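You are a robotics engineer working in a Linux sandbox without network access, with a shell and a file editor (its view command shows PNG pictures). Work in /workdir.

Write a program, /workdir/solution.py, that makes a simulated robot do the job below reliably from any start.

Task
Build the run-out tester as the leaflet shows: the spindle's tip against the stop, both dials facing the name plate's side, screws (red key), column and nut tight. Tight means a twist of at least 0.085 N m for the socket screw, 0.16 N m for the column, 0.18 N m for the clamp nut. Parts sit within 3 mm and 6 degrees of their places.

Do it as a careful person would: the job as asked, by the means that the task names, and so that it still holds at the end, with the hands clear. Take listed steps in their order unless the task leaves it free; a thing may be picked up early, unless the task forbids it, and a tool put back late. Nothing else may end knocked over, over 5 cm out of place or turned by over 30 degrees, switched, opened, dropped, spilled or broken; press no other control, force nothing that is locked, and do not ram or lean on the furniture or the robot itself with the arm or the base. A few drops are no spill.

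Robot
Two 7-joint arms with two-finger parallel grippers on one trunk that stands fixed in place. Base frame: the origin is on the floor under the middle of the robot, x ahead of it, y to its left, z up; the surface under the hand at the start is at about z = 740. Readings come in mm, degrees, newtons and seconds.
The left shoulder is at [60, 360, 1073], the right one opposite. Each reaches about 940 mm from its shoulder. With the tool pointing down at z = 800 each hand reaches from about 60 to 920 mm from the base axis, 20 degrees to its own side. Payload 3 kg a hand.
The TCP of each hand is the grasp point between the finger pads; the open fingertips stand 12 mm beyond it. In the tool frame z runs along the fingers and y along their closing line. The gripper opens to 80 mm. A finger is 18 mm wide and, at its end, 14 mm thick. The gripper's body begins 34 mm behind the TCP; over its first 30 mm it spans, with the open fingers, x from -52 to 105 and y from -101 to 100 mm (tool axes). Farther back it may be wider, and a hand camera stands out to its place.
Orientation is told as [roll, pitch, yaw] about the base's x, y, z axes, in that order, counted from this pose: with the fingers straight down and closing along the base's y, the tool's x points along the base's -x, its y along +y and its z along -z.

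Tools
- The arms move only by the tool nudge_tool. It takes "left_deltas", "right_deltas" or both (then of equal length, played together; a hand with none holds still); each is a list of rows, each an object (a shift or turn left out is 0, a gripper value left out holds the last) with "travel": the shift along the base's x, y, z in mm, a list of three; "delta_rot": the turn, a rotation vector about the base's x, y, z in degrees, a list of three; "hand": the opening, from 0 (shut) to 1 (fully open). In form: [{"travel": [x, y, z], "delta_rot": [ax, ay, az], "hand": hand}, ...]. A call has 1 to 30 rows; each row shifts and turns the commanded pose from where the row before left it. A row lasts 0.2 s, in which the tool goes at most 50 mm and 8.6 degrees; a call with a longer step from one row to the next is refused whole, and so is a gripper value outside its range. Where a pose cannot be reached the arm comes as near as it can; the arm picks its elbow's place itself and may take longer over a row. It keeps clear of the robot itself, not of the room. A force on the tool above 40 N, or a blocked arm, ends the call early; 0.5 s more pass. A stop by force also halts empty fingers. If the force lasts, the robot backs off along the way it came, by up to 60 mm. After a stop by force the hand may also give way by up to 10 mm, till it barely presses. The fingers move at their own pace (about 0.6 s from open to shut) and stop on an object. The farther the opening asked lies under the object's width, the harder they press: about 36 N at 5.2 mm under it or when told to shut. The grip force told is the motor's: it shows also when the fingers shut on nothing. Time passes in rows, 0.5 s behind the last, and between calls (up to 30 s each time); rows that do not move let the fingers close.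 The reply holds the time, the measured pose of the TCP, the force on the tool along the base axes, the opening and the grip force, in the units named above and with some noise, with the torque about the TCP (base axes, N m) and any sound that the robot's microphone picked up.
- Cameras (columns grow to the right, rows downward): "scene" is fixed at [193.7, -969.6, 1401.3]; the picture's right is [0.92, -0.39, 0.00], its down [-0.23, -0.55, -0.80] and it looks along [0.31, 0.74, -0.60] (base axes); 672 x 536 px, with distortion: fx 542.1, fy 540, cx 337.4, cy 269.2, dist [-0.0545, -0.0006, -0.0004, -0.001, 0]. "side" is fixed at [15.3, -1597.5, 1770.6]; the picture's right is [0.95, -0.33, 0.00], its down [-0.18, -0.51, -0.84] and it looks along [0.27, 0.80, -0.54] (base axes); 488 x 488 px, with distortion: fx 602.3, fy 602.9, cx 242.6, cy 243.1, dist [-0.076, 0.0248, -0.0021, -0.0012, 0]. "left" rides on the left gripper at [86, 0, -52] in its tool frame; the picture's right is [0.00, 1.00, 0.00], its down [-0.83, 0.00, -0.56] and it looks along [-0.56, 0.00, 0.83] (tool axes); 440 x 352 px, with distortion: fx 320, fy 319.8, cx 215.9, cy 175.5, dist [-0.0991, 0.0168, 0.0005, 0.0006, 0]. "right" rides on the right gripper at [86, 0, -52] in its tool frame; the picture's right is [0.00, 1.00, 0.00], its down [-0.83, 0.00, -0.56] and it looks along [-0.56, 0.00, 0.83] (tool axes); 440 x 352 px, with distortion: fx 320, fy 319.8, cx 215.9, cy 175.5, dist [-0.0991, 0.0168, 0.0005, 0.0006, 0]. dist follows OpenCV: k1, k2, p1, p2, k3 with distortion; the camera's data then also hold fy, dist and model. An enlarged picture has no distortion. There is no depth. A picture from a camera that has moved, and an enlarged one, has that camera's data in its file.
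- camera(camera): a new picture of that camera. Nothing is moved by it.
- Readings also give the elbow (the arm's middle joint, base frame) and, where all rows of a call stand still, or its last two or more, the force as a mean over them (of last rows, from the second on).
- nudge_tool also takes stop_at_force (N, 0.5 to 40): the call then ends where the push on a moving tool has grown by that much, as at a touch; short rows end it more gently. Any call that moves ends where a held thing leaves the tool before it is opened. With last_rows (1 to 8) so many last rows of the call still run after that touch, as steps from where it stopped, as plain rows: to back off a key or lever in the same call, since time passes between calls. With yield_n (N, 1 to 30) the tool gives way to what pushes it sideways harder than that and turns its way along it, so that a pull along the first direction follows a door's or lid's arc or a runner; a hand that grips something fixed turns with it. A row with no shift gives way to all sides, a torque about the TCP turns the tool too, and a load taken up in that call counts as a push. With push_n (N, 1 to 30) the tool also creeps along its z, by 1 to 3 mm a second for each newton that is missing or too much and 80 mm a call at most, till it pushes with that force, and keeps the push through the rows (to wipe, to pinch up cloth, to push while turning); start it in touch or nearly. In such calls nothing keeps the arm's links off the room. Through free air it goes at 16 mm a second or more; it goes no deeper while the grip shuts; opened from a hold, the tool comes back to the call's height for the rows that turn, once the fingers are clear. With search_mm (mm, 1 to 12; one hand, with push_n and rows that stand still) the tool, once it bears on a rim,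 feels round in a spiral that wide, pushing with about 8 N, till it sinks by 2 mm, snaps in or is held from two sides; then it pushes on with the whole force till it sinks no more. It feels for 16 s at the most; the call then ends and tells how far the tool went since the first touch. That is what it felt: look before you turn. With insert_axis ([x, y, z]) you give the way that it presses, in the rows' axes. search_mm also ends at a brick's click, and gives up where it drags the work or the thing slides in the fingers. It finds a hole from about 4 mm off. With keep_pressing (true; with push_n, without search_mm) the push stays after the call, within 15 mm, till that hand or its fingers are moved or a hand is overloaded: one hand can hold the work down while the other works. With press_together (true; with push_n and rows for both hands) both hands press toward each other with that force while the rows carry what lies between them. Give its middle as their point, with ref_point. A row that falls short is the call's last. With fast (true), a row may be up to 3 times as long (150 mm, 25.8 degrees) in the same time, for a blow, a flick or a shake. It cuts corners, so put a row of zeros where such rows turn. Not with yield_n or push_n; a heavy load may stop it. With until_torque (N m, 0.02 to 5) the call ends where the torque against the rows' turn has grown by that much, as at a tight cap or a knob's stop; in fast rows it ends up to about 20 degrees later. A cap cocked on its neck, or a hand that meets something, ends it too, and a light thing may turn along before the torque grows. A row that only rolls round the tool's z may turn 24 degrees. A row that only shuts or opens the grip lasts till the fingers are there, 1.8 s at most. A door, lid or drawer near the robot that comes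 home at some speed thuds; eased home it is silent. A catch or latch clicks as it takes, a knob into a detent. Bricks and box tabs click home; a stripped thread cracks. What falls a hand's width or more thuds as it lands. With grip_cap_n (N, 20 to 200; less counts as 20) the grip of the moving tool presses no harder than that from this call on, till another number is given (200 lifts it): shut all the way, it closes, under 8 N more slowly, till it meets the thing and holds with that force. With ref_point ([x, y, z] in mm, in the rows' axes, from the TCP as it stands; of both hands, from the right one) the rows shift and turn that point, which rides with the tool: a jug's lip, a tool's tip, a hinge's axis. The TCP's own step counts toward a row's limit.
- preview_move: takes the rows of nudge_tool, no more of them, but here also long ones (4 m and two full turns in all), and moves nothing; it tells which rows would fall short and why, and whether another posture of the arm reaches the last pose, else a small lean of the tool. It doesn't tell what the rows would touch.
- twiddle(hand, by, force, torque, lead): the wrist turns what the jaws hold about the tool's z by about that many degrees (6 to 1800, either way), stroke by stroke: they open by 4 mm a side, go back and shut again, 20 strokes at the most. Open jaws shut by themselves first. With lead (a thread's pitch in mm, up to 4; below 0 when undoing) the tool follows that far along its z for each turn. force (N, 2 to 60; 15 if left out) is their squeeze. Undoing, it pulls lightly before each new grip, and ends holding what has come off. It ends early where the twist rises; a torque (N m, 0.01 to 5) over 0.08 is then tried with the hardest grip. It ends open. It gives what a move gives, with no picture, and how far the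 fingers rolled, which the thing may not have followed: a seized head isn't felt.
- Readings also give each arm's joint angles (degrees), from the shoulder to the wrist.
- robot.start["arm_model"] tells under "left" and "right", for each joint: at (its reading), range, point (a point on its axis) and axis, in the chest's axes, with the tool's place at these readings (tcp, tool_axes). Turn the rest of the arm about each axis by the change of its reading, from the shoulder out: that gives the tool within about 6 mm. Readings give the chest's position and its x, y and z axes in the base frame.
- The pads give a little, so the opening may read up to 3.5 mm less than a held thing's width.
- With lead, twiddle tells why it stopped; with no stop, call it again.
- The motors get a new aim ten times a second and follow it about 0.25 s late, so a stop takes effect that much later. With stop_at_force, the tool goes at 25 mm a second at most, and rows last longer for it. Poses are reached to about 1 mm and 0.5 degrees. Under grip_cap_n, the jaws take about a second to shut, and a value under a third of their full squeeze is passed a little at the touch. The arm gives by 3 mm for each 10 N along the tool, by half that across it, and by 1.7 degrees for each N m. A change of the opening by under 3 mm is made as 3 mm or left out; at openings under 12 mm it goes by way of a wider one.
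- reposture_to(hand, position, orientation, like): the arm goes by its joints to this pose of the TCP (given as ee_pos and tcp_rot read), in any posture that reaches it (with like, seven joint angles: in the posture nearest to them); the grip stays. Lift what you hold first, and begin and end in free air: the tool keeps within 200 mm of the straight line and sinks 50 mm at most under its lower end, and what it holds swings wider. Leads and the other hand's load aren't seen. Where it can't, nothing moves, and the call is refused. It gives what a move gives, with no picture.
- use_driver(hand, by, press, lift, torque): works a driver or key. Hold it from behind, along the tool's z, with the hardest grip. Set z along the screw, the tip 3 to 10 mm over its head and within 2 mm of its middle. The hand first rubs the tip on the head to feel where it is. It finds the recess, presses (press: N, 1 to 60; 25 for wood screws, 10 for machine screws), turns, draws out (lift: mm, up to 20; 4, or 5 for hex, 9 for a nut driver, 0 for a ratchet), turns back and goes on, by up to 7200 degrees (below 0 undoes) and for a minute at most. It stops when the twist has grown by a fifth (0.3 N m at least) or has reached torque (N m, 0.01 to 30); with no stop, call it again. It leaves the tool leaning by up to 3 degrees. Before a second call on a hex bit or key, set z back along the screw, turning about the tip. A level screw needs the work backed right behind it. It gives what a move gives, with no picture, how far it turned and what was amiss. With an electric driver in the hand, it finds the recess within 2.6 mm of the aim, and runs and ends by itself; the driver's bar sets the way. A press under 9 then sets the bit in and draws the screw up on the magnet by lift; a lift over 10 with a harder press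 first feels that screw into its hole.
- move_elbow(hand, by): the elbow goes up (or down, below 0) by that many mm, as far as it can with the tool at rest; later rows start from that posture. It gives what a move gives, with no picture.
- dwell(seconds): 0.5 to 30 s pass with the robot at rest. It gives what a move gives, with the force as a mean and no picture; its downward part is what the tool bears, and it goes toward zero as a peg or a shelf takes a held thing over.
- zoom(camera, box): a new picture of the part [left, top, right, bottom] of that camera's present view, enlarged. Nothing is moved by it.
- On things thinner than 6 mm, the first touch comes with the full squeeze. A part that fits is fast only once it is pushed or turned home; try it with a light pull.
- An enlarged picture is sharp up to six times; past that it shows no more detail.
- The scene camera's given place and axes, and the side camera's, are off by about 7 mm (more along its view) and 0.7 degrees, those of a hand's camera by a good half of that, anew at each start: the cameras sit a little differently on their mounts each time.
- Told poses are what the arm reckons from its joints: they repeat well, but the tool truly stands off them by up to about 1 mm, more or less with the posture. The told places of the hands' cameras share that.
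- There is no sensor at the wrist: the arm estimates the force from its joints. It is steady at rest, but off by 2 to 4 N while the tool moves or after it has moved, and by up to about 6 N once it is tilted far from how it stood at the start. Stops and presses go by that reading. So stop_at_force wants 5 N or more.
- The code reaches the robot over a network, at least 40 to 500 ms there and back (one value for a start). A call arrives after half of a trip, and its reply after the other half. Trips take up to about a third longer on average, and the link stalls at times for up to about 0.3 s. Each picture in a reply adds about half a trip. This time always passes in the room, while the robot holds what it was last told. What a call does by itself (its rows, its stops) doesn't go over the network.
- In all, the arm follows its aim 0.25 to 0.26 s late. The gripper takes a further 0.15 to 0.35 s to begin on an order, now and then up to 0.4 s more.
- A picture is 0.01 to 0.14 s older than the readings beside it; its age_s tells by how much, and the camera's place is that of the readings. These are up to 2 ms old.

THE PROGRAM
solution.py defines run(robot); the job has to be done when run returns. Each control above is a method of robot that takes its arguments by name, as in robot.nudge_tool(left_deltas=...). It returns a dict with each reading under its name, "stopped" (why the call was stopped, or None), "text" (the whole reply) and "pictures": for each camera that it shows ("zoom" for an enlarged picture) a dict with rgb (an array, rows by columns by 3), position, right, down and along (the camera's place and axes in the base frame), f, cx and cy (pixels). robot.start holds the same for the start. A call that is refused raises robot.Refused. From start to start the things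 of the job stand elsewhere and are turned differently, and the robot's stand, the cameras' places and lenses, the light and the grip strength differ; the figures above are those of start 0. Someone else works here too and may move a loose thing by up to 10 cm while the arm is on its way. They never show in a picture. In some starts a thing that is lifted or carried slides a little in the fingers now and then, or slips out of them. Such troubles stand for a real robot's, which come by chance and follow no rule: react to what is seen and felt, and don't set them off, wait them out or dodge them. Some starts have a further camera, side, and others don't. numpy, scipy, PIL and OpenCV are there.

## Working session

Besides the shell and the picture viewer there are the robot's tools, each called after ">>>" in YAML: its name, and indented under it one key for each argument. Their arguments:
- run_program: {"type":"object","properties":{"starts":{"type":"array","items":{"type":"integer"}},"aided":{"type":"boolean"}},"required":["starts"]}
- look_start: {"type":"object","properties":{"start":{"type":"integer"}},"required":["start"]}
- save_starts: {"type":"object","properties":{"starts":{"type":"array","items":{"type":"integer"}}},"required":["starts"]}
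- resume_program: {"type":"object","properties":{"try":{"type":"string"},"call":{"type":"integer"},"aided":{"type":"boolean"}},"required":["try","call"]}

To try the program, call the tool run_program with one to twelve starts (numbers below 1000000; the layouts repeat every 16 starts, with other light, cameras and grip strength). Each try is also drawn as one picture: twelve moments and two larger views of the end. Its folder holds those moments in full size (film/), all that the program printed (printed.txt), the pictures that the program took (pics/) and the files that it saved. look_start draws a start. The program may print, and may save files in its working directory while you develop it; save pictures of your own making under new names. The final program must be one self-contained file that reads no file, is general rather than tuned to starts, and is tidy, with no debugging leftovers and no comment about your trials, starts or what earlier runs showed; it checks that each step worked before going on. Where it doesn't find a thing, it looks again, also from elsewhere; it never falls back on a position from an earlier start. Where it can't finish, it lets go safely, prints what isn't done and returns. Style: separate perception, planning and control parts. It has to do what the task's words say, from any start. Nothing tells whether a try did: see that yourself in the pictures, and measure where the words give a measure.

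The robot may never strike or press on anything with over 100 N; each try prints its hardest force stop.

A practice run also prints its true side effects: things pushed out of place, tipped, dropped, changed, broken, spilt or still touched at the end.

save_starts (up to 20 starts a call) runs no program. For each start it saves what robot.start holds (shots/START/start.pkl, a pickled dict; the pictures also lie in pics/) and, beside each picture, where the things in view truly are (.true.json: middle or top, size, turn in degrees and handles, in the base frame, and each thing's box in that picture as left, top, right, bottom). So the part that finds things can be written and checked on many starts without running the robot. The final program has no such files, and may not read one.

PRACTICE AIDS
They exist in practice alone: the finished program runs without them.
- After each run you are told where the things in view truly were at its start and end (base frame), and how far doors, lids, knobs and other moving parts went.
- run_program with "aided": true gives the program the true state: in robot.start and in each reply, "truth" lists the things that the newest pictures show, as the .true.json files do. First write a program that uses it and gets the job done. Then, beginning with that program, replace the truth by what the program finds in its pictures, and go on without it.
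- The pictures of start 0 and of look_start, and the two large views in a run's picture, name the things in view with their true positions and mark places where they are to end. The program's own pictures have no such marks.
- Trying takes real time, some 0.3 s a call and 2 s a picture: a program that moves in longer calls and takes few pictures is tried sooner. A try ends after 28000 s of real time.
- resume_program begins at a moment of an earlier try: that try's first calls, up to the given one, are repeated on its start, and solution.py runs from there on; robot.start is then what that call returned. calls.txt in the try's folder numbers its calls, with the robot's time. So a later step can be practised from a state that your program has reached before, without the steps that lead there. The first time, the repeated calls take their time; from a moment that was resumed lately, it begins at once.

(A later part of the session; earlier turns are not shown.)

>>> run_program:
  starts: [96,97,98,99,100,101,102,104,109,111]

```text
start 96: the program ran to its end; ended at 1732 s after 1050 calls; force stops 0; side effects: none; picture: runs/041_start96/film.png
truly, at the start (base frame, mm): tester base middle [395.0, -119.0, 751.0], turned 90.0 degrees; vee block middle [475.0, 267.0, 767.0], turned -101.0 degrees; vee block middle [272.0, 173.0, 767.0], turned 28.0 degrees; end stop middle [441.0, 128.0, 782.0], turned -95.0 degrees; guide rod middle [436.0, 68.0, 800.0], turned -95.0 degrees; test spindle middle [528.0, 146.0, 770.0], turned 172.0 degrees; height sleeve middle [442.0, -300.0, 775.0], turned 127.0 degrees; gauge arm middle [325.0, -364.0, 766.0], turned -179.0 degrees; thrust washer middle [258.0, -363.0, 752.0], turned 160.0 degrees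; dial indicator middle [480.0, -353.0, 759.0], turned 11.0 degrees; dial indicator middle [413.0, -548.0, 759.0], turned -137.0 degrees; socket screw middle [375.0, 236.0, 754.0], turned 131.0 degrees; socket screw middle [382.0, 200.0, 754.0], turned 50.0 degrees; column middle [363.0, -467.0, 762.0], turned 143.0 degrees; clamp nut middle [296.0, -497.0, 760.0], turned 92.0 degrees; run-out tester leaflet middle [775.0, -421.0, 873.0], turned -81.0 degrees
truly, at the end (base frame, mm): tester base middle [394.0, -119.0, 751.0], turned 89.0 degrees; vee block middle [427.0, -169.0, 774.0], turned 89.0 degrees; vee block middle [428.0, -81.0, 774.0], turned 89.0 degrees; end stop middle [415.0, -192.0, 774.0], turned 171.0 degrees; guide rod middle [380.0, -124.0, 798.0], turned -101.0 degrees; test spindle middle [416.0, -116.0, 790.0], turned 179.0 degrees; height sleeve middle [346.0, -124.0, 799.0], turned 144.0 degrees; gauge arm middle [378.0, -123.0, 830.0], turned 91.0 degrees; thrust washer middle [345.0, -123.0, 840.0], turned 152.0 degrees; dial indicator middle [417.0, -145.0, 842.0], turned 90.0 degrees; dial indicator middle [416.0, -99.0, 842.0], turned 89.0 degrees; socket screw middle [445.0, -81.0, 762.0], turned -58.0 degrees; socket screw middle [444.0, -169.0, 762.0], turned -18.0 degrees; column middle [346.0, -124.0, 803.0], turned 153.0 degrees; clamp nut middle [346.0, -124.0, 854.0], turned -162.0 degrees
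Could not put in the washer: the washer did not go in.
Could not put in the washer: the washer did not go in.
The run-out tester is built.

start 97: the program ran to its end; ended at 1024 s after 601 calls; force stops 0; side effects: tester column is still touched; picture: runs/041_start97/film.png
truly, at the start (base frame, mm): tester base middle [414.0, 79.0, 751.0], turned -13.0 degrees; vee block middle [263.0, 369.0, 767.0], turned -160.0 degrees; vee block middle [249.0, 464.0, 767.0], turned 17.0 degrees; end stop middle [443.0, 352.0, 782.0], turned -83.0 degrees; guide rod middle [450.0, 293.0, 800.0], turned -83.0 degrees; test spindle middle [524.0, 388.0, 770.0], turned 53.0 degrees; height sleeve middle [457.0, -179.0, 775.0], turned -130.0 degrees; gauge arm middle [330.0, -166.0, 766.0], turned 172.0 degrees; thrust washer middle [370.0, -162.0, 754.0], turned 21.0 degrees; dial indicator middle [558.0, -311.0, 759.0], turned 19.0 degrees; dial indicator middle [382.0, -360.0, 759.0], turned 75.0 degrees; socket screw middle [331.0, 425.0, 754.0], turned -159.0 degrees; socket screw middle [384.0, 391.0, 754.0], turned 97.0 degrees; column middle [457.0, -291.0, 761.0], turned 16.0 degrees; clamp nut middle [301.0, -278.0, 760.0], turned 13.0 degrees; red tee key middle [336.0, 278.0, 806.0], turned -83.0 degrees
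truly, at the end (base frame, mm): tester base middle [414.0, 80.0, 751.0], turned -12.0 degrees; vee block middle [444.0, 39.0, 774.0], turned -13.0 degrees; vee block middle [359.0, 58.0, 774.0], turned -12.0 degrees; end stop middle [338.0, 74.0, 774.0], turned -1.0 degrees; guide rod middle [412.0, 94.0, 798.0], turned 59.0 degrees; test spindle middle [412.0, 58.0, 790.0], turned 78.0 degrees; height sleeve middle [457.0, -179.0, 775.0], turned -130.0 degrees; gauge arm middle [330.0, -166.0, 766.0], turned 172.0 degrees; thrust washer middle [370.0, -162.0, 754.0], turned 21.0 degrees; dial indicator middle [558.0, -311.0, 759.0], turned 19.0 degrees; dial indicator middle [382.0, -360.0, 759.0], turned 75.0 degrees; socket screw middle [440.0, 22.0, 762.0], turned 175.0 degrees; socket screw middle [354.0, 41.0, 762.0], turned -128.0 degrees; column middle [340.0, 463.0, 1218.0], turned -63.0 degrees; clamp nut middle [301.0, -278.0, 760.0], turned 13.0 degrees
Could not put in the socket screw: the socket screw did not go in.
Could not put in the socket screw: the socket screw did not go in.
Could not put in the column: no place was found for the column.
Could not put in the column: no place was found for the column.
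Could not put in the column: no place was found for the column.
Could not put in the column: no place was found for the column.
Could not put in the column: no place was found for the column.
Could not put in the column: no place was found for the column.
Not done: put in the column; tighten the column; put in the sleeve; put in the gauge arm; put in the washer; put in the clamp nut; tighten the clamp nut; put in the dial; put in the dial; check the finished tester.

start 98: the program ran to its end; ended at 2162 s after 1319 calls; force stops 0; side effects: none; picture: runs/041_start98/film.png
truly, at the start (base frame, mm): tester base middle [450.0, 22.0, 751.0], turned 127.0 degrees; vee block middle [593.0, 346.0, 747.0], turned 23.0 degrees; vee block middle [380.0, 380.0, 767.0], turned -25.0 degrees; end stop middle [430.0, 291.0, 782.0], turned -91.0 degrees; guide rod middle [429.0, 231.0, 800.0], turned -91.0 degrees; test spindle middle [515.0, 315.0, 770.0], turned 38.0 degrees; height sleeve middle [566.0, -176.0, 775.0], turned -130.0 degrees; gauge arm middle [322.0, -213.0, 766.0], turned 180.0 degrees; thrust washer middle [257.0, -133.0, 751.0], turned 114.0 degrees; dial indicator middle [595.0, -347.0, 758.0], turned 178.0 degrees; dial indicator middle [436.0, -400.0, 761.0], turned 46.0 degrees; socket screw middle [443.0, 431.0, 754.0], turned 105.0 degrees; socket screw middle [474.0, 384.0, 754.0], turned 72.0 degrees; column middle [487.0, -414.0, 756.0], turned -145.0 degrees; clamp nut middle [289.0, -316.0, 760.0], turned -51.0 degrees; run-out tester leaflet middle [796.0, -282.0, 873.0], turned -90.0 degrees
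truly, at the end (base frame, mm): tester base middle [451.0, 23.0, 751.0], turned 127.0 degrees; vee block middle [508.0, 2.0, 774.0], turned 127.0 degrees; vee block middle [455.0, 73.0, 774.0], turned 127.0 degrees; end stop middle [512.0, -23.0, 774.0], turned 138.0 degrees; guide rod middle [443.0, 9.0, 798.0], turned -109.0 degrees; test spindle middle [467.0, 38.0, 790.0], turned -143.0 degrees; height sleeve middle [416.0, -11.0, 799.0], turned 37.0 degrees; gauge arm middle [442.0, 9.0, 830.0], turned 126.0 degrees; thrust washer middle [415.0, -11.0, 840.0], turned -42.0 degrees; dial indicator middle [459.0, 50.0, 842.0], turned 127.0 degrees; dial indicator middle [486.0, 13.0, 842.0], turned 125.0 degrees; socket screw middle [469.0, 84.0, 762.0], turned -142.0 degrees; socket screw middle [521.0, 13.0, 762.0], turned -116.0 degrees; column middle [416.0, -11.0, 803.0], turned -79.0 degrees; clamp nut middle [416.0, -11.0, 854.0], turned -52.0 degrees
Could not tighten the socket screw: the key has slid in the fingers.
Could not tighten the socket screw: the key has slid in the fingers.
Could not tighten the socket screw: the key has slipped out.
Could not tighten the socket screw: the key is not where it was.
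Could not tighten the socket screw: the key is not where it was.
Could not put in the washer: the washer has slipped out.
The run-out tester is built.

start 99: the program ran to its end; ended at 1906 s after 1170 calls; force stops 0; side effects: none; picture: runs/041_start99/film.png
truly, at the start (base frame, mm): tester base middle [383.0, -37.0, 751.0], turned 88.0 degrees; vee block middle [468.0, 422.0, 763.0], turned -154.0 degrees; vee block middle [285.0, 228.0, 767.0], turned -16.0 degrees; end stop middle [442.0, 242.0, 782.0], turned -93.0 degrees; guide rod middle [439.0, 182.0, 800.0], turned -93.0 degrees; test spindle middle [528.0, 263.0, 770.0], turned 40.0 degrees; height sleeve middle [530.0, -156.0, 754.0], turned -176.0 degrees; gauge arm middle [343.0, -288.0, 766.0], turned -175.0 degrees; thrust washer middle [388.0, -371.0, 754.0], turned -95.0 degrees; dial indicator middle [495.0, -267.0, 759.0], turned 51.0 degrees; dial indicator middle [544.0, -444.0, 759.0], turned 41.0 degrees; socket screw middle [421.0, 352.0, 754.0], turned 169.0 degrees; socket screw middle [489.0, 291.0, 754.0], turned 3.0 degrees; column middle [401.0, -426.0, 761.0], turned -12.0 degrees; clamp nut middle [329.0, -468.0, 760.0], turned 158.0 degrees; run-out tester leaflet middle [731.0, -370.0, 873.0], turned -88.0 degrees
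truly, at the end (base frame, mm): tester base middle [383.0, -36.0, 751.0], turned 88.0 degrees; vee block middle [415.0, -87.0, 774.0], turned 88.0 degrees; vee block middle [418.0, 0.0, 774.0], turned 88.0 degrees; end stop middle [402.0, -110.0, 774.0], turned 173.0 degrees; guide rod middle [369.0, -42.0, 798.0], turned 122.0 degrees; test spindle middle [405.0, -34.0, 790.0], turned -2.0 degrees; height sleeve middle [335.0, -40.0, 799.0], turned 158.0 degrees; gauge arm middle [367.0, -41.0, 830.0], turned 88.0 degrees; thrust washer middle [334.0, -40.0, 840.0], turned -8.0 degrees; dial indicator middle [406.0, -19.0, 842.0], turned 86.0 degrees; dial indicator middle [405.0, -65.0, 842.0], turned 89.0 degrees; socket screw middle [432.0, -88.0, 762.0], turned -66.0 degrees; socket screw middle [435.0, 0.0, 762.0], turned -154.0 degrees; column middle [335.0, -40.0, 803.0], turned 141.0 degrees; clamp nut middle [335.0, -40.0, 854.0], turned 143.0 degrees
Could not put in the socket screw: the socket screw has slipped out.
Could not tighten the socket screw: the socket screw is not on its thread.
Could not tighten the socket screw: the key has slid in the fingers.
Could not tighten the socket screw: the key is not where it was.
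Could not put in the spindle: the spindle has slipped out.
The run-out tester is built.

start 100: the program ran to its end; ended at 1977 s after 1194 calls; force stops 0; side effects: none; picture: runs/041_start100/film.png
truly, at the start (base frame, mm): tester base middle [451.0, 73.0, 751.0], turned 9.0 degrees; vee block middle [308.0, 297.0, 757.0], turned 4.0 degrees; vee block middle [359.0, 392.0, 767.0], turned 3.0 degrees; end stop middle [505.0, 336.0, 782.0], turned -87.0 degrees; guide rod middle [509.0, 277.0, 800.0], turned -87.0 degrees; test spindle middle [589.0, 367.0, 770.0], turned 49.0 degrees; height sleeve middle [528.0, -274.0, 775.0], turned -147.0 degrees; gauge arm middle [399.0, -188.0, 766.0], turned 177.0 degrees; thrust washer middle [494.0, -82.0, 744.0], turned -156.0 degrees; dial indicator middle [285.0, -132.0, 749.0], turned 144.0 degrees; dial indicator middle [667.0, -95.0, 749.0], turned 46.0 degrees; socket screw middle [431.0, 450.0, 754.0], turned 108.0 degrees; socket screw middle [481.0, 410.0, 754.0], turned -137.0 degrees; column middle [407.0, -390.0, 756.0], turned -66.0 degrees; clamp nut middle [341.0, -365.0, 760.0], turned 141.0 degrees; red tee key middle [394.0, 270.0, 806.0], turned -87.0 degrees
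truly, at the end (base frame, mm): tester base middle [450.0, 74.0, 751.0], turned 9.0 degrees; vee block middle [406.0, 33.0, 774.0], turned 9.0 degrees; vee block middle [493.0, 46.0, 774.0], turned 8.0 degrees; end stop middle [382.0, 41.0, 774.0], turned -69.0 degrees; guide rod middle [442.0, 87.0, 798.0], turned -114.0 degrees; test spindle middle [457.0, 59.0, 783.0], turned 69.0 degrees; height sleeve middle [437.0, 120.0, 799.0], turned 156.0 degrees; gauge arm middle [441.0, 88.0, 830.0], turned 6.0 degrees; thrust washer middle [437.0, 121.0, 840.0], turned -122.0 degrees; dial indicator middle [468.0, 53.0, 842.0], turned 9.0 degrees; dial indicator middle [423.0, 48.0, 842.0], turned 7.0 degrees; socket screw middle [409.0, 16.0, 762.0], turned -157.0 degrees; socket screw middle [496.0, 29.0, 762.0], turned -98.0 degrees; column middle [437.0, 120.0, 803.0], turned 47.0 degrees; clamp nut middle [437.0, 120.0, 854.0], turned 1.0 degrees
Could not put in the vee block: the vee block has slipped out.
Could not tighten the socket screw: the key has slid in the fingers.
Could not tighten the socket screw: the key has slid in the fingers.
Could not put in the end stop: the end stop has slipped out.
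Could not put in the gauge arm: the gauge arm did not go in.
Could not put in the dial: the dial is not where it was.
Could not put in the dial: the dial was missed.
The run-out tester is built.

start 101: the program ran to its end; ended at 3003 s after 1605 calls; force stops 0; side effects: none; picture: runs/041_start101/film.png
truly, at the start (base frame, mm): tester base middle [425.0, 64.0, 751.0], turned -59.0 degrees; vee block middle [339.0, 422.0, 767.0], turned 3.0 degrees; vee block middle [356.0, 503.0, 767.0], turned -55.0 degrees; end stop middle [471.0, 347.0, 782.0], turned -93.0 degrees; guide rod middle [468.0, 287.0, 800.0], turned -93.0 degrees; test spindle middle [557.0, 367.0, 770.0], turned 39.0 degrees; height sleeve middle [436.0, -410.0, 754.0], turned 4.0 degrees; gauge arm middle [366.0, -178.0, 766.0], turned -180.0 degrees; thrust washer middle [490.0, -106.0, 754.0], turned -95.0 degrees; dial indicator middle [427.0, -274.0, 759.0], turned -21.0 degrees; dial indicator middle [538.0, -350.0, 759.0], turned -155.0 degrees; socket screw middle [524.0, 462.0, 754.0], turned 86.0 degrees; socket screw middle [525.0, 430.0, 754.0], turned 1.0 degrees; column middle [478.0, -311.0, 807.0], turned -90.0 degrees; clamp nut middle [305.0, -379.0, 754.0], turned 123.0 degrees; red tee key middle [353.0, 292.0, 806.0], turned -93.0 degrees
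truly, at the end (base frame, mm): tester base middle [426.0, 64.0, 751.0], turned -59.0 degrees; vee block middle [417.0, 14.0, 774.0], turned -59.0 degrees; vee block middle [371.0, 89.0, 774.0], turned -59.0 degrees; end stop middle [369.0, 114.0, 774.0], turned 27.0 degrees; guide rod middle [434.0, 76.0, 798.0], turned 43.0 degrees; test spindle middle [412.0, 44.0, 790.0], turned 31.0 degrees; height sleeve middle [436.0, -410.0, 754.0], turned 4.0 degrees; gauge arm middle [366.0, -178.0, 766.0], turned -180.0 degrees; thrust washer middle [490.0, -106.0, 754.0], turned -95.0 degrees; dial indicator middle [427.0, -274.0, 759.0], turned -21.0 degrees; dial indicator middle [538.0, -350.0, 759.0], turned -155.0 degrees; socket screw middle [402.0, 5.0, 762.0], turned 157.0 degrees; socket screw middle [356.0, 80.0, 762.0], turned 155.0 degrees; column middle [478.0, -311.0, 807.0], turned -90.0 degrees; clamp nut middle [305.0, -379.0, 754.0], turned 123.0 degrees; red tee key middle [355.0, 293.0, 806.0], turned -92.0 degrees
Could not put in the spindle: the spindle does not sit in its place.
Could not put in the spindle: the spindle was not found.
Could not put in the spindle: the spindle is not where it was.
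Could not put in the spindle: the spindle is not where it was.
Could not put in the spindle: the spindle is not where it was.
ABORTED

start 102: the program ran to its end; ended at 1687 s after 1054 calls; force stops 0; side effects: none; picture: runs/041_start102/film.png
truly, at the start (base frame, mm): tester base middle [561.0, -5.0, 751.0], turned -175.0 degrees; vee block middle [389.0, 191.0, 767.0], turned 57.0 degrees; vee block middle [539.0, 463.0, 767.0], turned 18.0 degrees; end stop middle [542.0, 299.0, 782.0], turned -83.0 degrees; guide rod middle [549.0, 239.0, 800.0], turned -83.0 degrees; test spindle middle [623.0, 334.0, 770.0], turned -174.0 degrees; height sleeve middle [483.0, -406.0, 775.0], turned -61.0 degrees; gauge arm middle [423.0, -260.0, 766.0], turned 180.0 degrees; thrust washer middle [370.0, -134.0, 744.0], turned 105.0 degrees; dial indicator middle [686.0, -302.0, 756.0], turned 105.0 degrees; dial indicator middle [359.0, -254.0, 760.0], turned 114.0 degrees; socket screw middle [574.0, 392.0, 754.0], turned 134.0 degrees; socket screw middle [470.0, 326.0, 754.0], turned -163.0 degrees; column middle [563.0, -435.0, 761.0], turned -122.0 degrees; clamp nut middle [386.0, -385.0, 760.0], turned -22.0 degrees; red tee key middle [435.0, 225.0, 806.0], turned -83.0 degrees
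truly, at the end (base frame, mm): tester base middle [560.0, -5.0, 751.0], turned -175.0 degrees; vee block middle [520.0, 25.0, 774.0], turned -175.0 degrees; vee block middle [607.0, 33.0, 774.0], turned -175.0 degrees; end stop middle [631.0, 23.0, 774.0], turned 106.0 degrees; guide rod middle [568.0, -19.0, 798.0], turned -117.0 degrees; test spindle middle [556.0, 16.0, 790.0], turned 95.0 degrees; height sleeve middle [570.0, -53.0, 799.0], turned 34.0 degrees; gauge arm middle [568.0, -21.0, 830.0], turned -175.0 degrees; thrust washer middle [570.0, -53.0, 840.0], turned 108.0 degrees; dial indicator middle [587.0, 19.0, 842.0], turned -175.0 degrees; dial indicator middle [542.0, 15.0, 842.0], turned -175.0 degrees; socket screw middle [606.0, 50.0, 762.0], turned 31.0 degrees; socket screw middle [518.0, 42.0, 762.0], turned 51.0 degrees; column middle [571.0, -53.0, 803.0], turned -94.0 degrees; clamp nut middle [571.0, -53.0, 854.0], turned 156.0 degrees
Could not put in the dial: the dial was missed.
The run-out tester is built.

start 104: the program ran to its end; ended at 1570 s after 1026 calls; force stops 0; side effects: none; picture: runs/041_start104/film.png
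truly, at the start (base frame, mm): tester base middle [527.0, -5.0, 751.0], turned 99.0 degrees; vee block middle [608.0, 386.0, 767.0], turned -1.0 degrees; vee block middle [352.0, 289.0, 765.0], turned 55.0 degrees; end stop middle [541.0, 284.0, 782.0], turned -97.0 degrees; guide rod middle [534.0, 225.0, 800.0], turned -97.0 degrees; test spindle middle [628.0, 299.0, 770.0], turned 35.0 degrees; height sleeve middle [684.0, -331.0, 765.0], turned 112.0 degrees; gauge arm middle [424.0, -226.0, 766.0], turned -179.0 degrees; thrust washer middle [347.0, -364.0, 749.0], turned -56.0 degrees; dial indicator middle [714.0, -276.0, 749.0], turned 35.0 degrees; dial indicator middle [375.0, -236.0, 764.0], turned 82.0 degrees; socket screw middle [506.0, 364.0, 754.0], turned -129.0 degrees; socket screw middle [514.0, 332.0, 754.0], turned -33.0 degrees; column middle [501.0, -350.0, 761.0], turned 143.0 degrees; clamp nut middle [425.0, -360.0, 760.0], turned -90.0 degrees; red tee key middle [420.0, 238.0, 806.0], turned -97.0 degrees
truly, at the end (base frame, mm): tester base middle [526.0, -5.0, 751.0], turned 99.0 degrees; vee block middle [567.0, -50.0, 774.0], turned 99.0 degrees; vee block middle [554.0, 37.0, 774.0], turned 98.0 degrees; end stop middle [558.0, -74.0, 774.0], turned 179.0 degrees; guide rod middle [513.0, -13.0, 798.0], turned 154.0 degrees; test spindle middle [547.0, 1.0, 790.0], turned -172.0 degrees; height sleeve middle [479.0, -18.0, 799.0], turned 160.0 degrees; gauge arm middle [511.0, -13.0, 830.0], turned 98.0 degrees; thrust washer middle [479.0, -18.0, 840.0], turned 36.0 degrees; dial indicator middle [545.0, 15.0, 842.0], turned 98.0 degrees; dial indicator middle [552.0, -31.0, 842.0], turned 99.0 degrees; socket screw middle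 [571.0, 40.0, 762.0], turned -45.0 degrees; column middle [479.0, -18.0, 803.0], turned 14.0 degrees; clamp nut middle [479.0, -18.0, 854.0], turned -55.0 degrees
Could not put in the washer: the washer did not go in.
Could not put in the washer: the washer did not go in.
The run-out tester is built.

start 109: the program ran to its end; ended at 1700 s after 1036 calls; force stops 0; side effects: none; picture: runs/041_start109/film.png
truly, at the start (base frame, mm): tester base middle [457.0, 20.0, 751.0], turned -14.0 degrees; vee block middle [479.0, 357.0, 767.0], turned 167.0 degrees; vee block middle [387.0, 460.0, 767.0], turned -147.0 degrees; end stop middle [435.0, 297.0, 782.0], turned -95.0 degrees; guide rod middle [429.0, 238.0, 800.0], turned -95.0 degrees; test spindle middle [522.0, 314.0, 770.0], turned 33.0 degrees; height sleeve middle [471.0, -198.0, 775.0], turned -26.0 degrees; gauge arm middle [340.0, -206.0, 766.0], turned 176.0 degrees; thrust washer middle [445.0, -422.0, 744.0], turned 79.0 degrees; dial indicator middle [621.0, -309.0, 749.0], turned 171.0 degrees; dial indicator middle [475.0, -352.0, 759.0], turned 17.0 degrees; socket screw middle [517.0, 457.0, 744.0], turned -83.0 degrees; socket screw middle [467.0, 409.0, 754.0], turned 179.0 degrees; column middle [530.0, -481.0, 751.0], turned 93.0 degrees; clamp nut middle [330.0, -376.0, 760.0], turned -23.0 degrees; red tee key middle [315.0, 249.0, 806.0], turned -95.0 degrees
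truly, at the end (base frame, mm): tester base middle [457.0, 20.0, 751.0], turned -14.0 degrees; vee block middle [487.0, -21.0, 774.0], turned -14.0 degrees; vee block middle [401.0, 0.0, 774.0], turned -14.0 degrees; end stop middle [382.0, 17.0, 774.0], turned 132.0 degrees; guide rod middle [455.0, 36.0, 798.0], turned 20.0 degrees; test spindle middle [455.0, -2.0, 790.0], turned 76.0 degrees; height sleeve middle [463.0, 68.0, 799.0], turned -159.0 degrees; gauge arm middle [456.0, 37.0, 830.0], turned -14.0 degrees; thrust washer middle [464.0, 69.0, 840.0], turned 61.0 degrees; dial indicator middle [469.0, -6.0, 842.0], turned -14.0 degrees; dial indicator middle [424.0, 6.0, 842.0], turned -13.0 degrees; socket screw middle [397.0, -17.0, 762.0], turned 142.0 degrees; socket screw middle [482.0, -38.0, 762.0], turned -159.0 degrees; column middle [463.0, 68.0, 803.0], turned -69.0 degrees; clamp nut middle [463.0, 68.0, 854.0], turned -43.0 degrees
Could not tighten the socket screw: the key has slid in the fingers.
The run-out tester is built.

start 111: the program ran to its end; ended at 2113 s after 1360 calls; force stops 0; side effects: none; picture: runs/041_start111/film.png
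truly, at the start (base frame, mm): tester base middle [485.0, -37.0, 751.0], turned 141.0 degrees; vee block middle [402.0, 296.0, 767.0], turned -157.0 degrees; vee block middle [303.0, 360.0, 767.0], turned -139.0 degrees; end stop middle [492.0, 222.0, 782.0], turned -88.0 degrees; guide rod middle [495.0, 162.0, 800.0], turned -88.0 degrees; test spindle middle [576.0, 250.0, 770.0], turned 45.0 degrees; height sleeve middle [599.0, -327.0, 775.0], turned 146.0 degrees; gauge arm middle [371.0, -271.0, 766.0], turned 176.0 degrees; thrust washer middle [605.0, -404.0, 754.0], turned -65.0 degrees; dial indicator middle [279.0, -157.0, 749.0], turned 110.0 degrees; dial indicator middle [563.0, -460.0, 759.0], turned -116.0 degrees; socket screw middle [530.0, 336.0, 754.0], turned 86.0 degrees; column middle [445.0, -451.0, 759.0], turned -173.0 degrees; clamp nut middle [343.0, -469.0, 755.0], turned -44.0 degrees; run-out tester leaflet middle [824.0, -369.0, 873.0], turned -98.0 degrees; red tee key middle [380.0, 157.0, 806.0], turned -88.0 degrees
truly, at the end (base frame, mm): tester base middle [483.0, -38.0, 751.0], turned 141.0 degrees; vee block middle [543.0, -44.0, 774.0], turned 140.0 degrees; vee block middle [475.0, 13.0, 774.0], turned 141.0 degrees; end stop middle [553.0, -67.0, 774.0], turned 54.0 degrees; guide rod middle [479.0, -53.0, 798.0], turned -141.0 degrees; test spindle middle [495.0, -19.0, 790.0], turned -129.0 degrees; height sleeve middle [458.0, -79.0, 799.0], turned -114.0 degrees; gauge arm middle [479.0, -54.0, 830.0], turned 138.0 degrees; thrust washer middle [457.0, -79.0, 840.0], turned 178.0 degrees; dial indicator middle [521.0, -41.0, 842.0], turned 141.0 degrees; dial indicator middle [487.0, -11.0, 842.0], turned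 141.0 degrees; socket screw middle [486.0, 26.0, 762.0], turned -36.0 degrees; socket screw middle [554.0, -30.0, 762.0], turned 6.0 degrees; column middle [458.0, -79.0, 803.0], turned -168.0 degrees; clamp nut middle [458.0, -79.0, 854.0], turned -124.0 degrees
Could not put in the socket screw: the socket screw is not where it was.
Could not put in the socket screw: the socket screw has slipped out.
Could not tighten the socket screw: the key has slid in the fingers.
Could not tighten the socket screw: the key has slipped out.
Could not tighten the socket screw: the key was missed.
Could not tighten the socket screw: the key was missed.
Could not tighten the socket screw: no clear way was found.
The run-out tester is built.
```

```bash
cd /workdir; awk '{if($2>m)m=$2}END{print m}' /tmp/memlog; pkill -f "tmp/memlog"; pkill -f "pgrep -c"; grep "=====\|  !" runs/041_start97/log.txt | cut -c1-160 | tail -22
```

```text
2384
[166 t314 c76]   ! put the socket screw did not go in
[181 t332 c76] ===== put socket screw 18min
[247 t437 c92] ===== put socket screw 21min
[276 t482 c94] ===== finish socket screw 23min
[360 t624 c98] ===== finish socket screw 30min
[426 t736 c99] ===== stow_key  35min
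[440 t756 c100] ===== put guide rod 36min
[471 t829 c102] ===== put end stop 38min
[500 t878 c104] ===== put spindle 40min
[533 t919 c107] ===== finish spindle 41min
[544 t939 c107] ===== put column 42min
[574 t985 c116]   ! put no place was found for the column
[574 t985 c117] ===== put column 44min
[574 t985 c117]   ! put no place was found for the column
[587 t1002 c119] ===== put column 44min
[588 t1006 c120]   ! put no place was found for the column
[588 t1006 c120] ===== put column 45min
[588 t1006 c121]   ! put no place was found for the column
[600 t1019 c122] ===== put column 45min
[601 t1023 c123]   ! put no place was found for the column
[601 t1023 c123] ===== put column 45min
[601 t1023 c123]   ! put no place was found for the column
```

View /workdir/runs/041_start100/film.png

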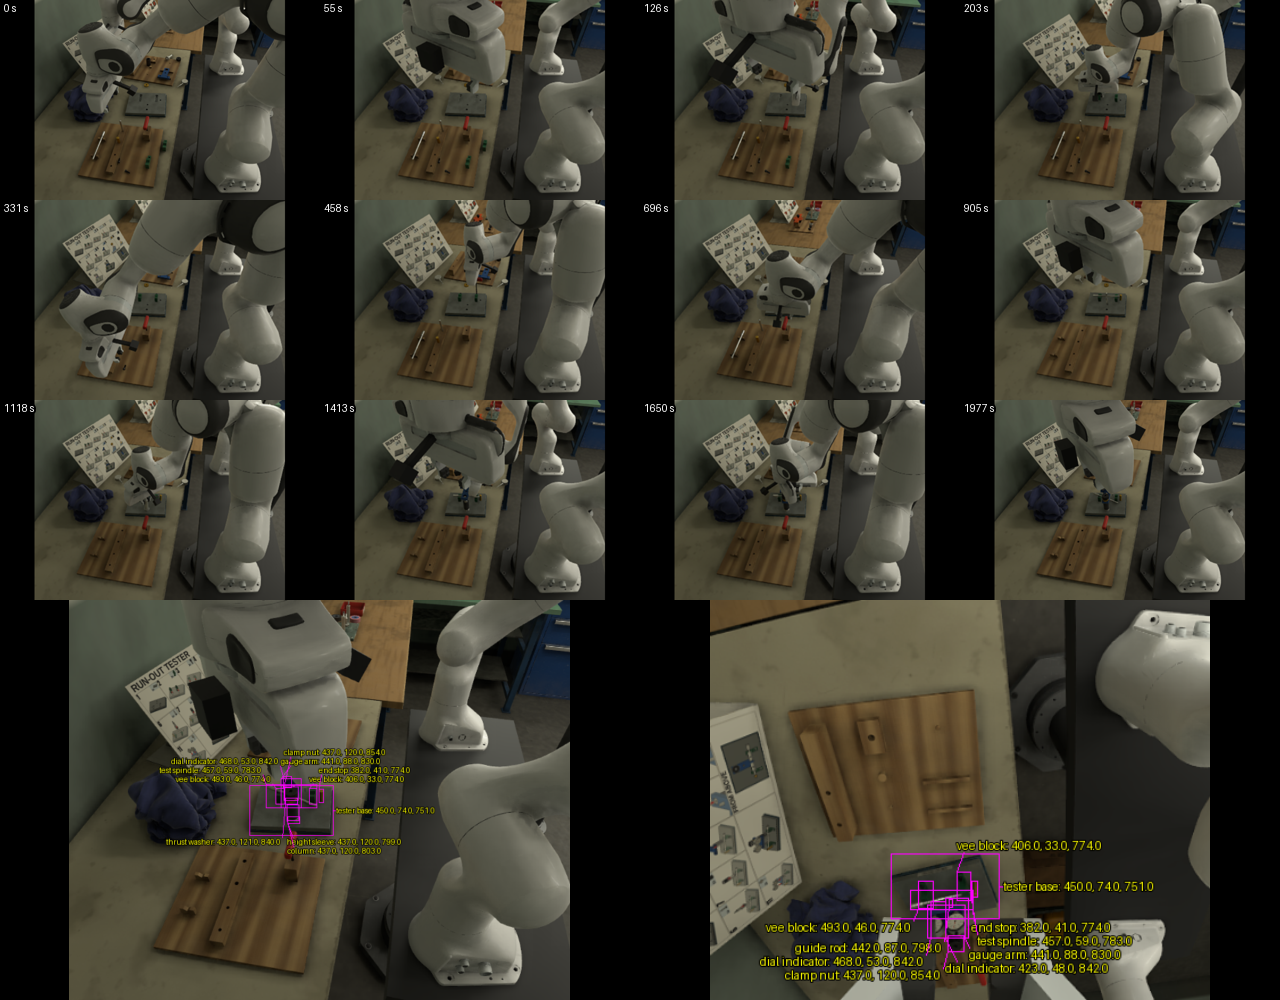

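```bash
cd /workdir; grep -n "=====\|  !\|spindle\|slid_by" runs/041_start100/log.txt | cut -c1-200 | tail -50
```

```text
1:[0 t0 c1] ===== survey  0min
10:[41 t66 c48] ===== put vee block 5min
23:[74 t141 c49] ===== put vee block 7min
32:[93 t171 c50]   ! travel the vee block has slipped out
33:[93 t171 c50]   ! put the vee block has slipped out
34:[93 t171 c50] ===== put vee block 8min
49:[127 t216 c56] ===== put socket screw 10min
65:[171 t278 c65] ===== put socket screw 12min
87:[235 t373 c80] ===== finish socket screw 15min
131:[317 t502 c85] ===== finish socket screw 21min
159:[367 t580 c86]   ! enter the key has slid in the fingers
160:[368 t582 c86]   ! finish the key has slid in the fingers
163:[372 t587 c87] ===== finish socket screw 25min
182:[400 t625 c87]   ! enter the key has slid in the fingers
183:[401 t627 c87]   ! finish the key has slid in the fingers
193:[419 t683 c88] ===== finish socket screw 29min
216:[461 t741 c92] ===== stow_key  32min
221:[474 t758 c92] ===== put guide rod 33min
233:[501 t787 c95] ===== put end stop 33min
241:[516 t809 c96]   ! put the end stop has slipped out
242:[516 t809 c96] ===== put end stop 34min
253:[543 t841 c97] ===== put spindle 35min
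255:[549 t848 c98] confirm spindle True 1.11 None [594.0, 362.7, 769.9] z[0.04, -1.0, 0.02] yaw3
256:[549 t848 c98] plan spindle 1.0 l w8 o20 lean14 c0.2 G[3.0, 0.0, 77.0] | l w8 o20 lean15 c0.5 G[3.0, 0.0, 77.0]
265:[576 t883 c99] shows spindle True 0.58
266:[576 t883 c99] ===== finish spindle 36min
269:[586 t902 c100] ===== put column 36min
288:[632 t983 c110] ===== finish column 39min
317:[739 t1156 c111] ===== put sleeve 46min
344:[817 t1343 c190] ===== put gauge arm 55min
358:[844 t1431 c193]   ! lower the gauge arm did not go in
359:[844 t1431 c193]   ! put the gauge arm did not go in
360:[844 t1431 c193] ===== put gauge arm 60min
369:[859 t1446 c195] ===== put washer 61min
382:[885 t1474 c197] ===== put clamp nut 62min
395:[915 t1518 c199] ===== finish clamp nut 64min
426:[1035 t1743 c204] ===== put dial 79min
444:[1084 t1824 c211] ===== put dial 82min
451:[1106 t1858 c219]   ! alarm the dial is not where it was
452:[1106 t1858 c219]   ! sight the dial is not where it was
453:[1106 t1858 c219]   ! put the dial is not where it was
454:[1106 t1858 c219] ===== put dial 83min
460:[1116 t1873 c222]   ! close_in the dial was missed
461:[1116 t1873 c222]   ! put the dial was missed
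467:[1134 t1897 c222] ===== put dial 85min
484:[1179 t1965 c230] ===== inspect  88min
493:[1193 t1974 c231] slid_by -1.14
```

```bash
cd /workdir; cat src/85_handling.py src/88_fitting.py
```

```text
# ======================================================================================
# Control: taking parts, passing them from hand to hand, and laying them down
# ======================================================================================

FROM_THE_OPEN = 9.0     # about what a plan costs at most for a part that lies in the open


class Handler:
    def __init__(self, rig, world, mover, eyes):
        self.rig, self.world, self.mover, self.eyes = rig, world, mover, eyes
        self.planner = Planner(world, rig.arms)

    def fetch(self, part, goals, entry, coaxial=False):
        """Gets a part into a hand that can put it at one of the goals, and returns that hand's arm."""
        for arm in self.rig.arms:
            if arm.load is part:
                if (arm.grasp.coaxial or not coaxial) and self.planner.put(arm, goals, entry):
                    return arm
                plan = self.planner.pass_on(arm, goals, entry, coaxial)
                if plan:
                    return self.hand_over(part, plan)
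            if arm.load:
                self.put_down(arm)
        plan = self.uncover(part, goals, entry, coaxial)
        self.pick(part, plan.take)
        return self.hand_over(part, plan) if plan.give else plan.take.arm

    def uncover(self, part, goals, entry, coaxial):
        """Finds a part and moves what is in the way, or the part itself, till there is a good plan for it."""
        moved = []
        while len(moved) < 5:
            self.eyes.locate(part)
            others = [other for other in self.world.loose() if other.T is not None and other not in moved + [part]
                      and other.kind is not KEY]
            on_top = lying_on(part, others)
            if on_top:
                moved.append(on_top[0])
                self.eyes.locate(on_top[0])
                self.lay_aside(on_top[0])
                continue
            plan = self.planner.plan(part, goals, entry, coaxial)
            if plan and (plan.cost < FROM_THE_OPEN + 2 or part in moved):
                return plan
            limit = plan.cost - FROM_THE_OPEN if plan else np.inf
            neighbours = [] if plan else [other for other in sorted(others, key=part.distance_to) if part.distance_to(other) < 40]
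            nuisance = next((each for each in [part] + neighbours if moved.count(each) < 2 and self.lay_aside(each, limit)), None)
            if nuisance:
                moved.append(nuisance)
            elif plan:
                return plan
            else:
                break
        raise Failure(f"no grasp of the {part.kind.name} was found")

    def lay_aside(self, part, limit=np.inf):
        """Moves a part into the open; tells whether there was a way to that costs less than limit."""
        plan = self.planner.aside(part)
        if plan is None or plan.cost > limit:
            return False
        self.pick(part, plan.take)
        self.lay_down(plan.put, LIFT)
        return True

    def approach(self, contact, T):
        """Travels to the pose T before a contact. One that cannot be got to is shunned from then on."""
        try:
            self.mover.travel(contact.arm, T, contact.posture, contact.T)
        except Failure:
            self.planner.shunned.append((contact.arm, contact.T))
            raise

    def pick(self, part, contact):
        arm = contact.arm
        self.mover.park(self.rig.other(arm))
        self.rig.grip(arm, contact.opening)
        self.approach(contact, backed(contact.T, STAND_OFF))
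        before = part.T
        self.eyes.sight(arm, part)
        self.world.set_down(part)
        self.close_in(part, contact, shifted(contact.T, (part.T @ inverse(before) @ contact.T - contact.T)[:3, 3]))
        self.mover.rise(arm)
        if not contact.grasp.rough:
            self.eyes.in_hand(arm)

    def close_in(self, part, contact, T):
        """Goes straight in to the tool pose T and shuts the jaws on the part."""
        arm, width = contact.arm, contact.grasp.width
        self.mover.slide(arm, backed(T, 22))
        self.mover.slide(arm, shifted(T, (arm.aim[:3, 3] - arm.T[:3, 3]) * (1, 1, 0)), 4.0, 10.0)
        tips = apply(arm.T, hand_shape(arm.width).corners)
        deep_enough = contact.grasp.spot + (T - arm.T)[:3, 3] @ T[:3, 2] < 10.6 or self.world.height(tips) < 2
        if gap(arm.T, T)[0] < 3 and deep_enough:
            self.rig.grip(arm, 0)
            if (2 if contact.grasp.rough else width - 3.8) < arm.width < width + 2.5:
                missed = apply(inverse(arm.T), T[:3, 3]) * (1, 0, 1)
                arm.pinch = arm.width if contact.grasp.rough else width
                return arm.holds(part, arm.T @ pose(missed) @ inverse(contact.grasp.T))
            self.rig.grip(arm, contact.opening)
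            self.eyes.misses.append((part, part.T))
        self.planner.shunned.append((arm, contact.T))
        self.mover.slide(arm, backed(arm.aim, STAND_OFF))
        raise Failure(f"the {part.kind.name} was missed")

    def hand_over(self, part, plan):
        giver, taker = plan.give.arm, plan.receive.arm
        self.mover.park(taker)
        self.rig.grip(taker, plan.receive.opening)
        self.mover.travel(giver, plan.give.T, plan.give.posture)
        self.eyes.in_hand(giver)
        target = lambda: part.T @ inverse(plan.give.part_pose) @ plan.receive.T
        if self.mover.room(taker, part).around(hand_shape(plan.receive.opening), target(), 2) < 0.5:
            raise Failure(f"the {part.kind.name} has slid in the fingers")
        self.mover.travel(taker, backed(target(), STAND_OFF), plan.receive.posture, target())
        self.eyes.sight(taker, part)
        giver.holds(part, part.T)
        self.close_in(part, plan.receive, target())
        self.let_go(giver, plan.give.opening)
        self.mover.park(giver)
        self.eyes.in_hand(taker)
        return taker

    def let_go(self, arm, opening):
        arm.holds(None)
        self.rig.grip(arm, opening)
        self.mover.slide(arm, backed(arm.aim, 15), 5.0)
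        self.mover.slide(arm, backed(arm.aim, STAND_OFF - 15))

    def lay_down(self, contact, lift):
        """Comes down to a contact that is lift over the floor, and on till the part or a finger touches; lets go there."""
        arm = contact.arm
        self.approach(contact, shifted(contact.T, 30 * Z))
        self.mover.slide(arm, shifted(contact.T, 12 * Z))
        self.mover.slide(arm, shifted(contact.T, -(lift + 0.5) * Z), 2.0, 6.0)
        self.let_go(arm, contact.opening)

    def put_down(self, arm):
        """Lays what a hand holds in the open: if need be with the fingers straight down, however the part then lies."""
        part, R = arm.load, arm.load.T[:3, :3]
        upright = aligning(arm.T[:3, 2], -Z) @ R
        self.mover.park(self.rig.other(arm))
        for level, lift in ((at_rest(part.kind, R), LIFT), (at_rest(part.kind, upright), LIFT), (upright, 13)):
            contact = self.planner.put(arm, resting_places(self.world, part, level, lift))
            if contact:
                return self.lay_down(contact, lift)
        raise Failure(f"no place was found for the {part.kind.name}")
# ======================================================================================
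# Control: putting parts in
# ======================================================================================

class Fitter:
    def __init__(self, rig, world, mover, eyes, handler):
        self.rig, self.world, self.mover, self.eyes, self.handler = rig, world, mover, eyes, handler

    def bring(self, part, fixture, goals, entry, mates=(), coaxial=False):
        """Brings a part over one of some poses in a fixture's frame; returns the contact that puts it there."""
        places = lambda: [fixture.T @ T for T in goals]
        for _ in range(4):
            arm = self.handler.fetch(part, places(), entry, coaxial)
            contact = self.handler.planner.put(arm, places(), entry)
            if contact is None:
                continue
            self.mover.park(self.rig.other(arm))
            self.handler.approach(contact, shifted(contact.T, (entry + HOVER) * Z))
            goal = inverse(fixture.T) @ contact.part_pose
            G = self.eyes.line_up(arm, fixture, goal, mates)
            aimed = shifted(contact.T, (G - fixture.T @ goal)[:3, 3])
            if (np.array(gap(G @ inverse(arm.hold), aimed)) < (4, 3)).all():
                return replace(contact, grasp=arm.grasp, part_pose=G)
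        raise Failure(f"the {part.kind.name} could not be brought to its place")

    def put_in(self, part, seat):
        """Brings a part to its seat and lets it down; returns the contact by which it is still held."""
        mates = [other for other in self.world.built if other.kind in seat.mates]
        contact = self.bring(part, self.world.base, seat.poses(), seat.entry, mates, seat.by_hand)
        if part.kind is VEE:
            self.tip_in(contact)
        self.lower(contact, seat.entry)
        return contact

    def lower(self, contact, entry):
        """Lets a part down to its place, feeling for the way in where it bears on a rim."""
        arm, part = contact.arm, contact.arm.load
        left = lambda: arm.T[2, 3] - contact.T[2, 3]
        if left() > entry + 3:
            self.mover.settle(arm, shifted(contact.T, (entry + 3) * Z))
            self.mover.slide(arm, shifted(arm.aim, -(left() + 1) * Z), 2.0, 8.0)
        for _ in range(3):
            before = left()
            if before < 1.2:
                break
            self.rig.play(arm, [arm.aim] * 3, push_n=12, search_mm=4, insert_axis=[0, 0, -1])
            if left() > before - 1:
                break
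        if not -8 < left() < min(entry / 2, 3) or np.linalg.norm((part.T - contact.part_pose)[:2, 3]) > 6:
            self.mover.slide(arm, shifted(arm.aim, (entry + HOVER - left()) * Z), 4.0)
            raise Failure(f"the {part.kind.name} did not go in")

    def tip_in(self, contact):
        """Sets a vee block into its pocket, which has no lead-in: one corner first, and that into the pocket's corner."""
        arm = contact.arm
        side = max((-1, 1), key=lambda sign: -(contact.part_pose[:3, 0] * sign) @ contact.T[:3, 2])
        corner = np.array([7.0 * side, 15, 0])

        def tool(tilt, inward):
            lean = turn(X, -tilt) @ turn(Y, side * tilt)
            lifted = pose(corner + (-side * inward, -inward, POCKET_DEPTH), lean) @ pose(-corner)
            return contact.part_pose @ lifted @ contact.grasp.T

        stages = [tool(5, 1.5), tool(5, -1.8), tool(4, -0.6), tool(0, 0), tool(0, 0)]
        self.mover.slide(arm, shifted(stages[0], 7 * Z))
        self.mover.settle(arm, shifted(stages[0], 2 * Z))
        self.mover.slide(arm, shifted(arm.aim, -7 * Z), 1.5, 6.0)
        path = [pose(arm.aim[:3, 3] + (T - stages[0])[:3, 3], T[:3, :3] @ stages[0][:3, :3].T @ arm.aim[:3, :3])
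                for A, B in zip(stages, stages[1:]) for T in glide(A, B, 0.6, 1.0)]
        self.rig.play(arm, path, push_n=9, insert_axis=[0, 0, -1])

    def release(self, contact, fixture, rests=lambda T: [T]):
        """Lets go of a part at its place on a fixture and makes sure that it stays there."""
        arm, part = contact.arm, contact.arm.load
        self.handler.let_go(arm, contact.opening)
        if not self.eyes.finds_at(part, fixture, rests(inverse(fixture.T) @ contact.part_pose), arm):
            raise Failure(f"the {part.kind.name} does not sit in its place")

    def stow(self, key):
        """Puts the key back into its block."""
        (kind, T), = HOLDERS[KEY]
        board = next(board for board in self.world.boards if board.kind is kind)
        contact = self.bring(key, board, [T], KEY_BLOCK_HEIGHT)
        self.lower(contact, KEY_BLOCK_HEIGHT)
        self.release(contact, board)

    @contextlib.contextmanager
    def fingers_at(self, push):
        """Brings the shut fingers to where a push on the tester begins, and takes them back afterwards.

        Gives the push as it is after a look at the base by that hand."""
        arm, base, before = push.arm, self.world.base, self.world.base.T
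        self.handler.planner.shunned.append((arm, push.T))
        self.mover.park(self.rig.other(arm))
        self.rig.grip(arm, 0)
        self.mover.travel(arm, backed(push.start, STAND_OFF), push.posture, push.start)
        self.eyes.refit(base, [self.eyes.view(arm)])
        push = replace(push, T=base.T @ inverse(before) @ push.T)
        try:
            self.mover.slide(arm, backed(push.start, 18))
            if not self.mover.slide(arm, push.start, 3.0, 8.0):
                raise Failure("the fingers met something on their way in")
            yield push
            self.mover.slide(arm, push.start, 2.0)
        finally:
            self.mover.slide(arm, shifted(arm.aim, -2 * unit(push.run_up)), 2.0)
            self.mover.slide(arm, backed(arm.aim, STAND_OFF))

    def push_home(self, seat):
        """Pushes the spindle along the vees with the shut fingers till its tip meets the stop."""
        planned = self.handler.planner.spindle_push(seat)
        if planned is None:
            raise Failure("the spindle's end is out of reach")
        with self.fingers_at(planned) as push:
            arm, way = push.arm, unit(push.run_up)
            short = lambda: (push.T - arm.T)[:3, 3] @ way
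            for _ in range(3):
                if short() > 0.3:
                    self.mover.slide(arm, shifted(arm.aim, (short() + 1.5) * way), 0.5, 6.0)
            arrived = short() < 0.8
        seat.part.T = self.world.base.T @ seat.T
        if not arrived:
            raise Failure("the spindle did not slide to the stop")
```

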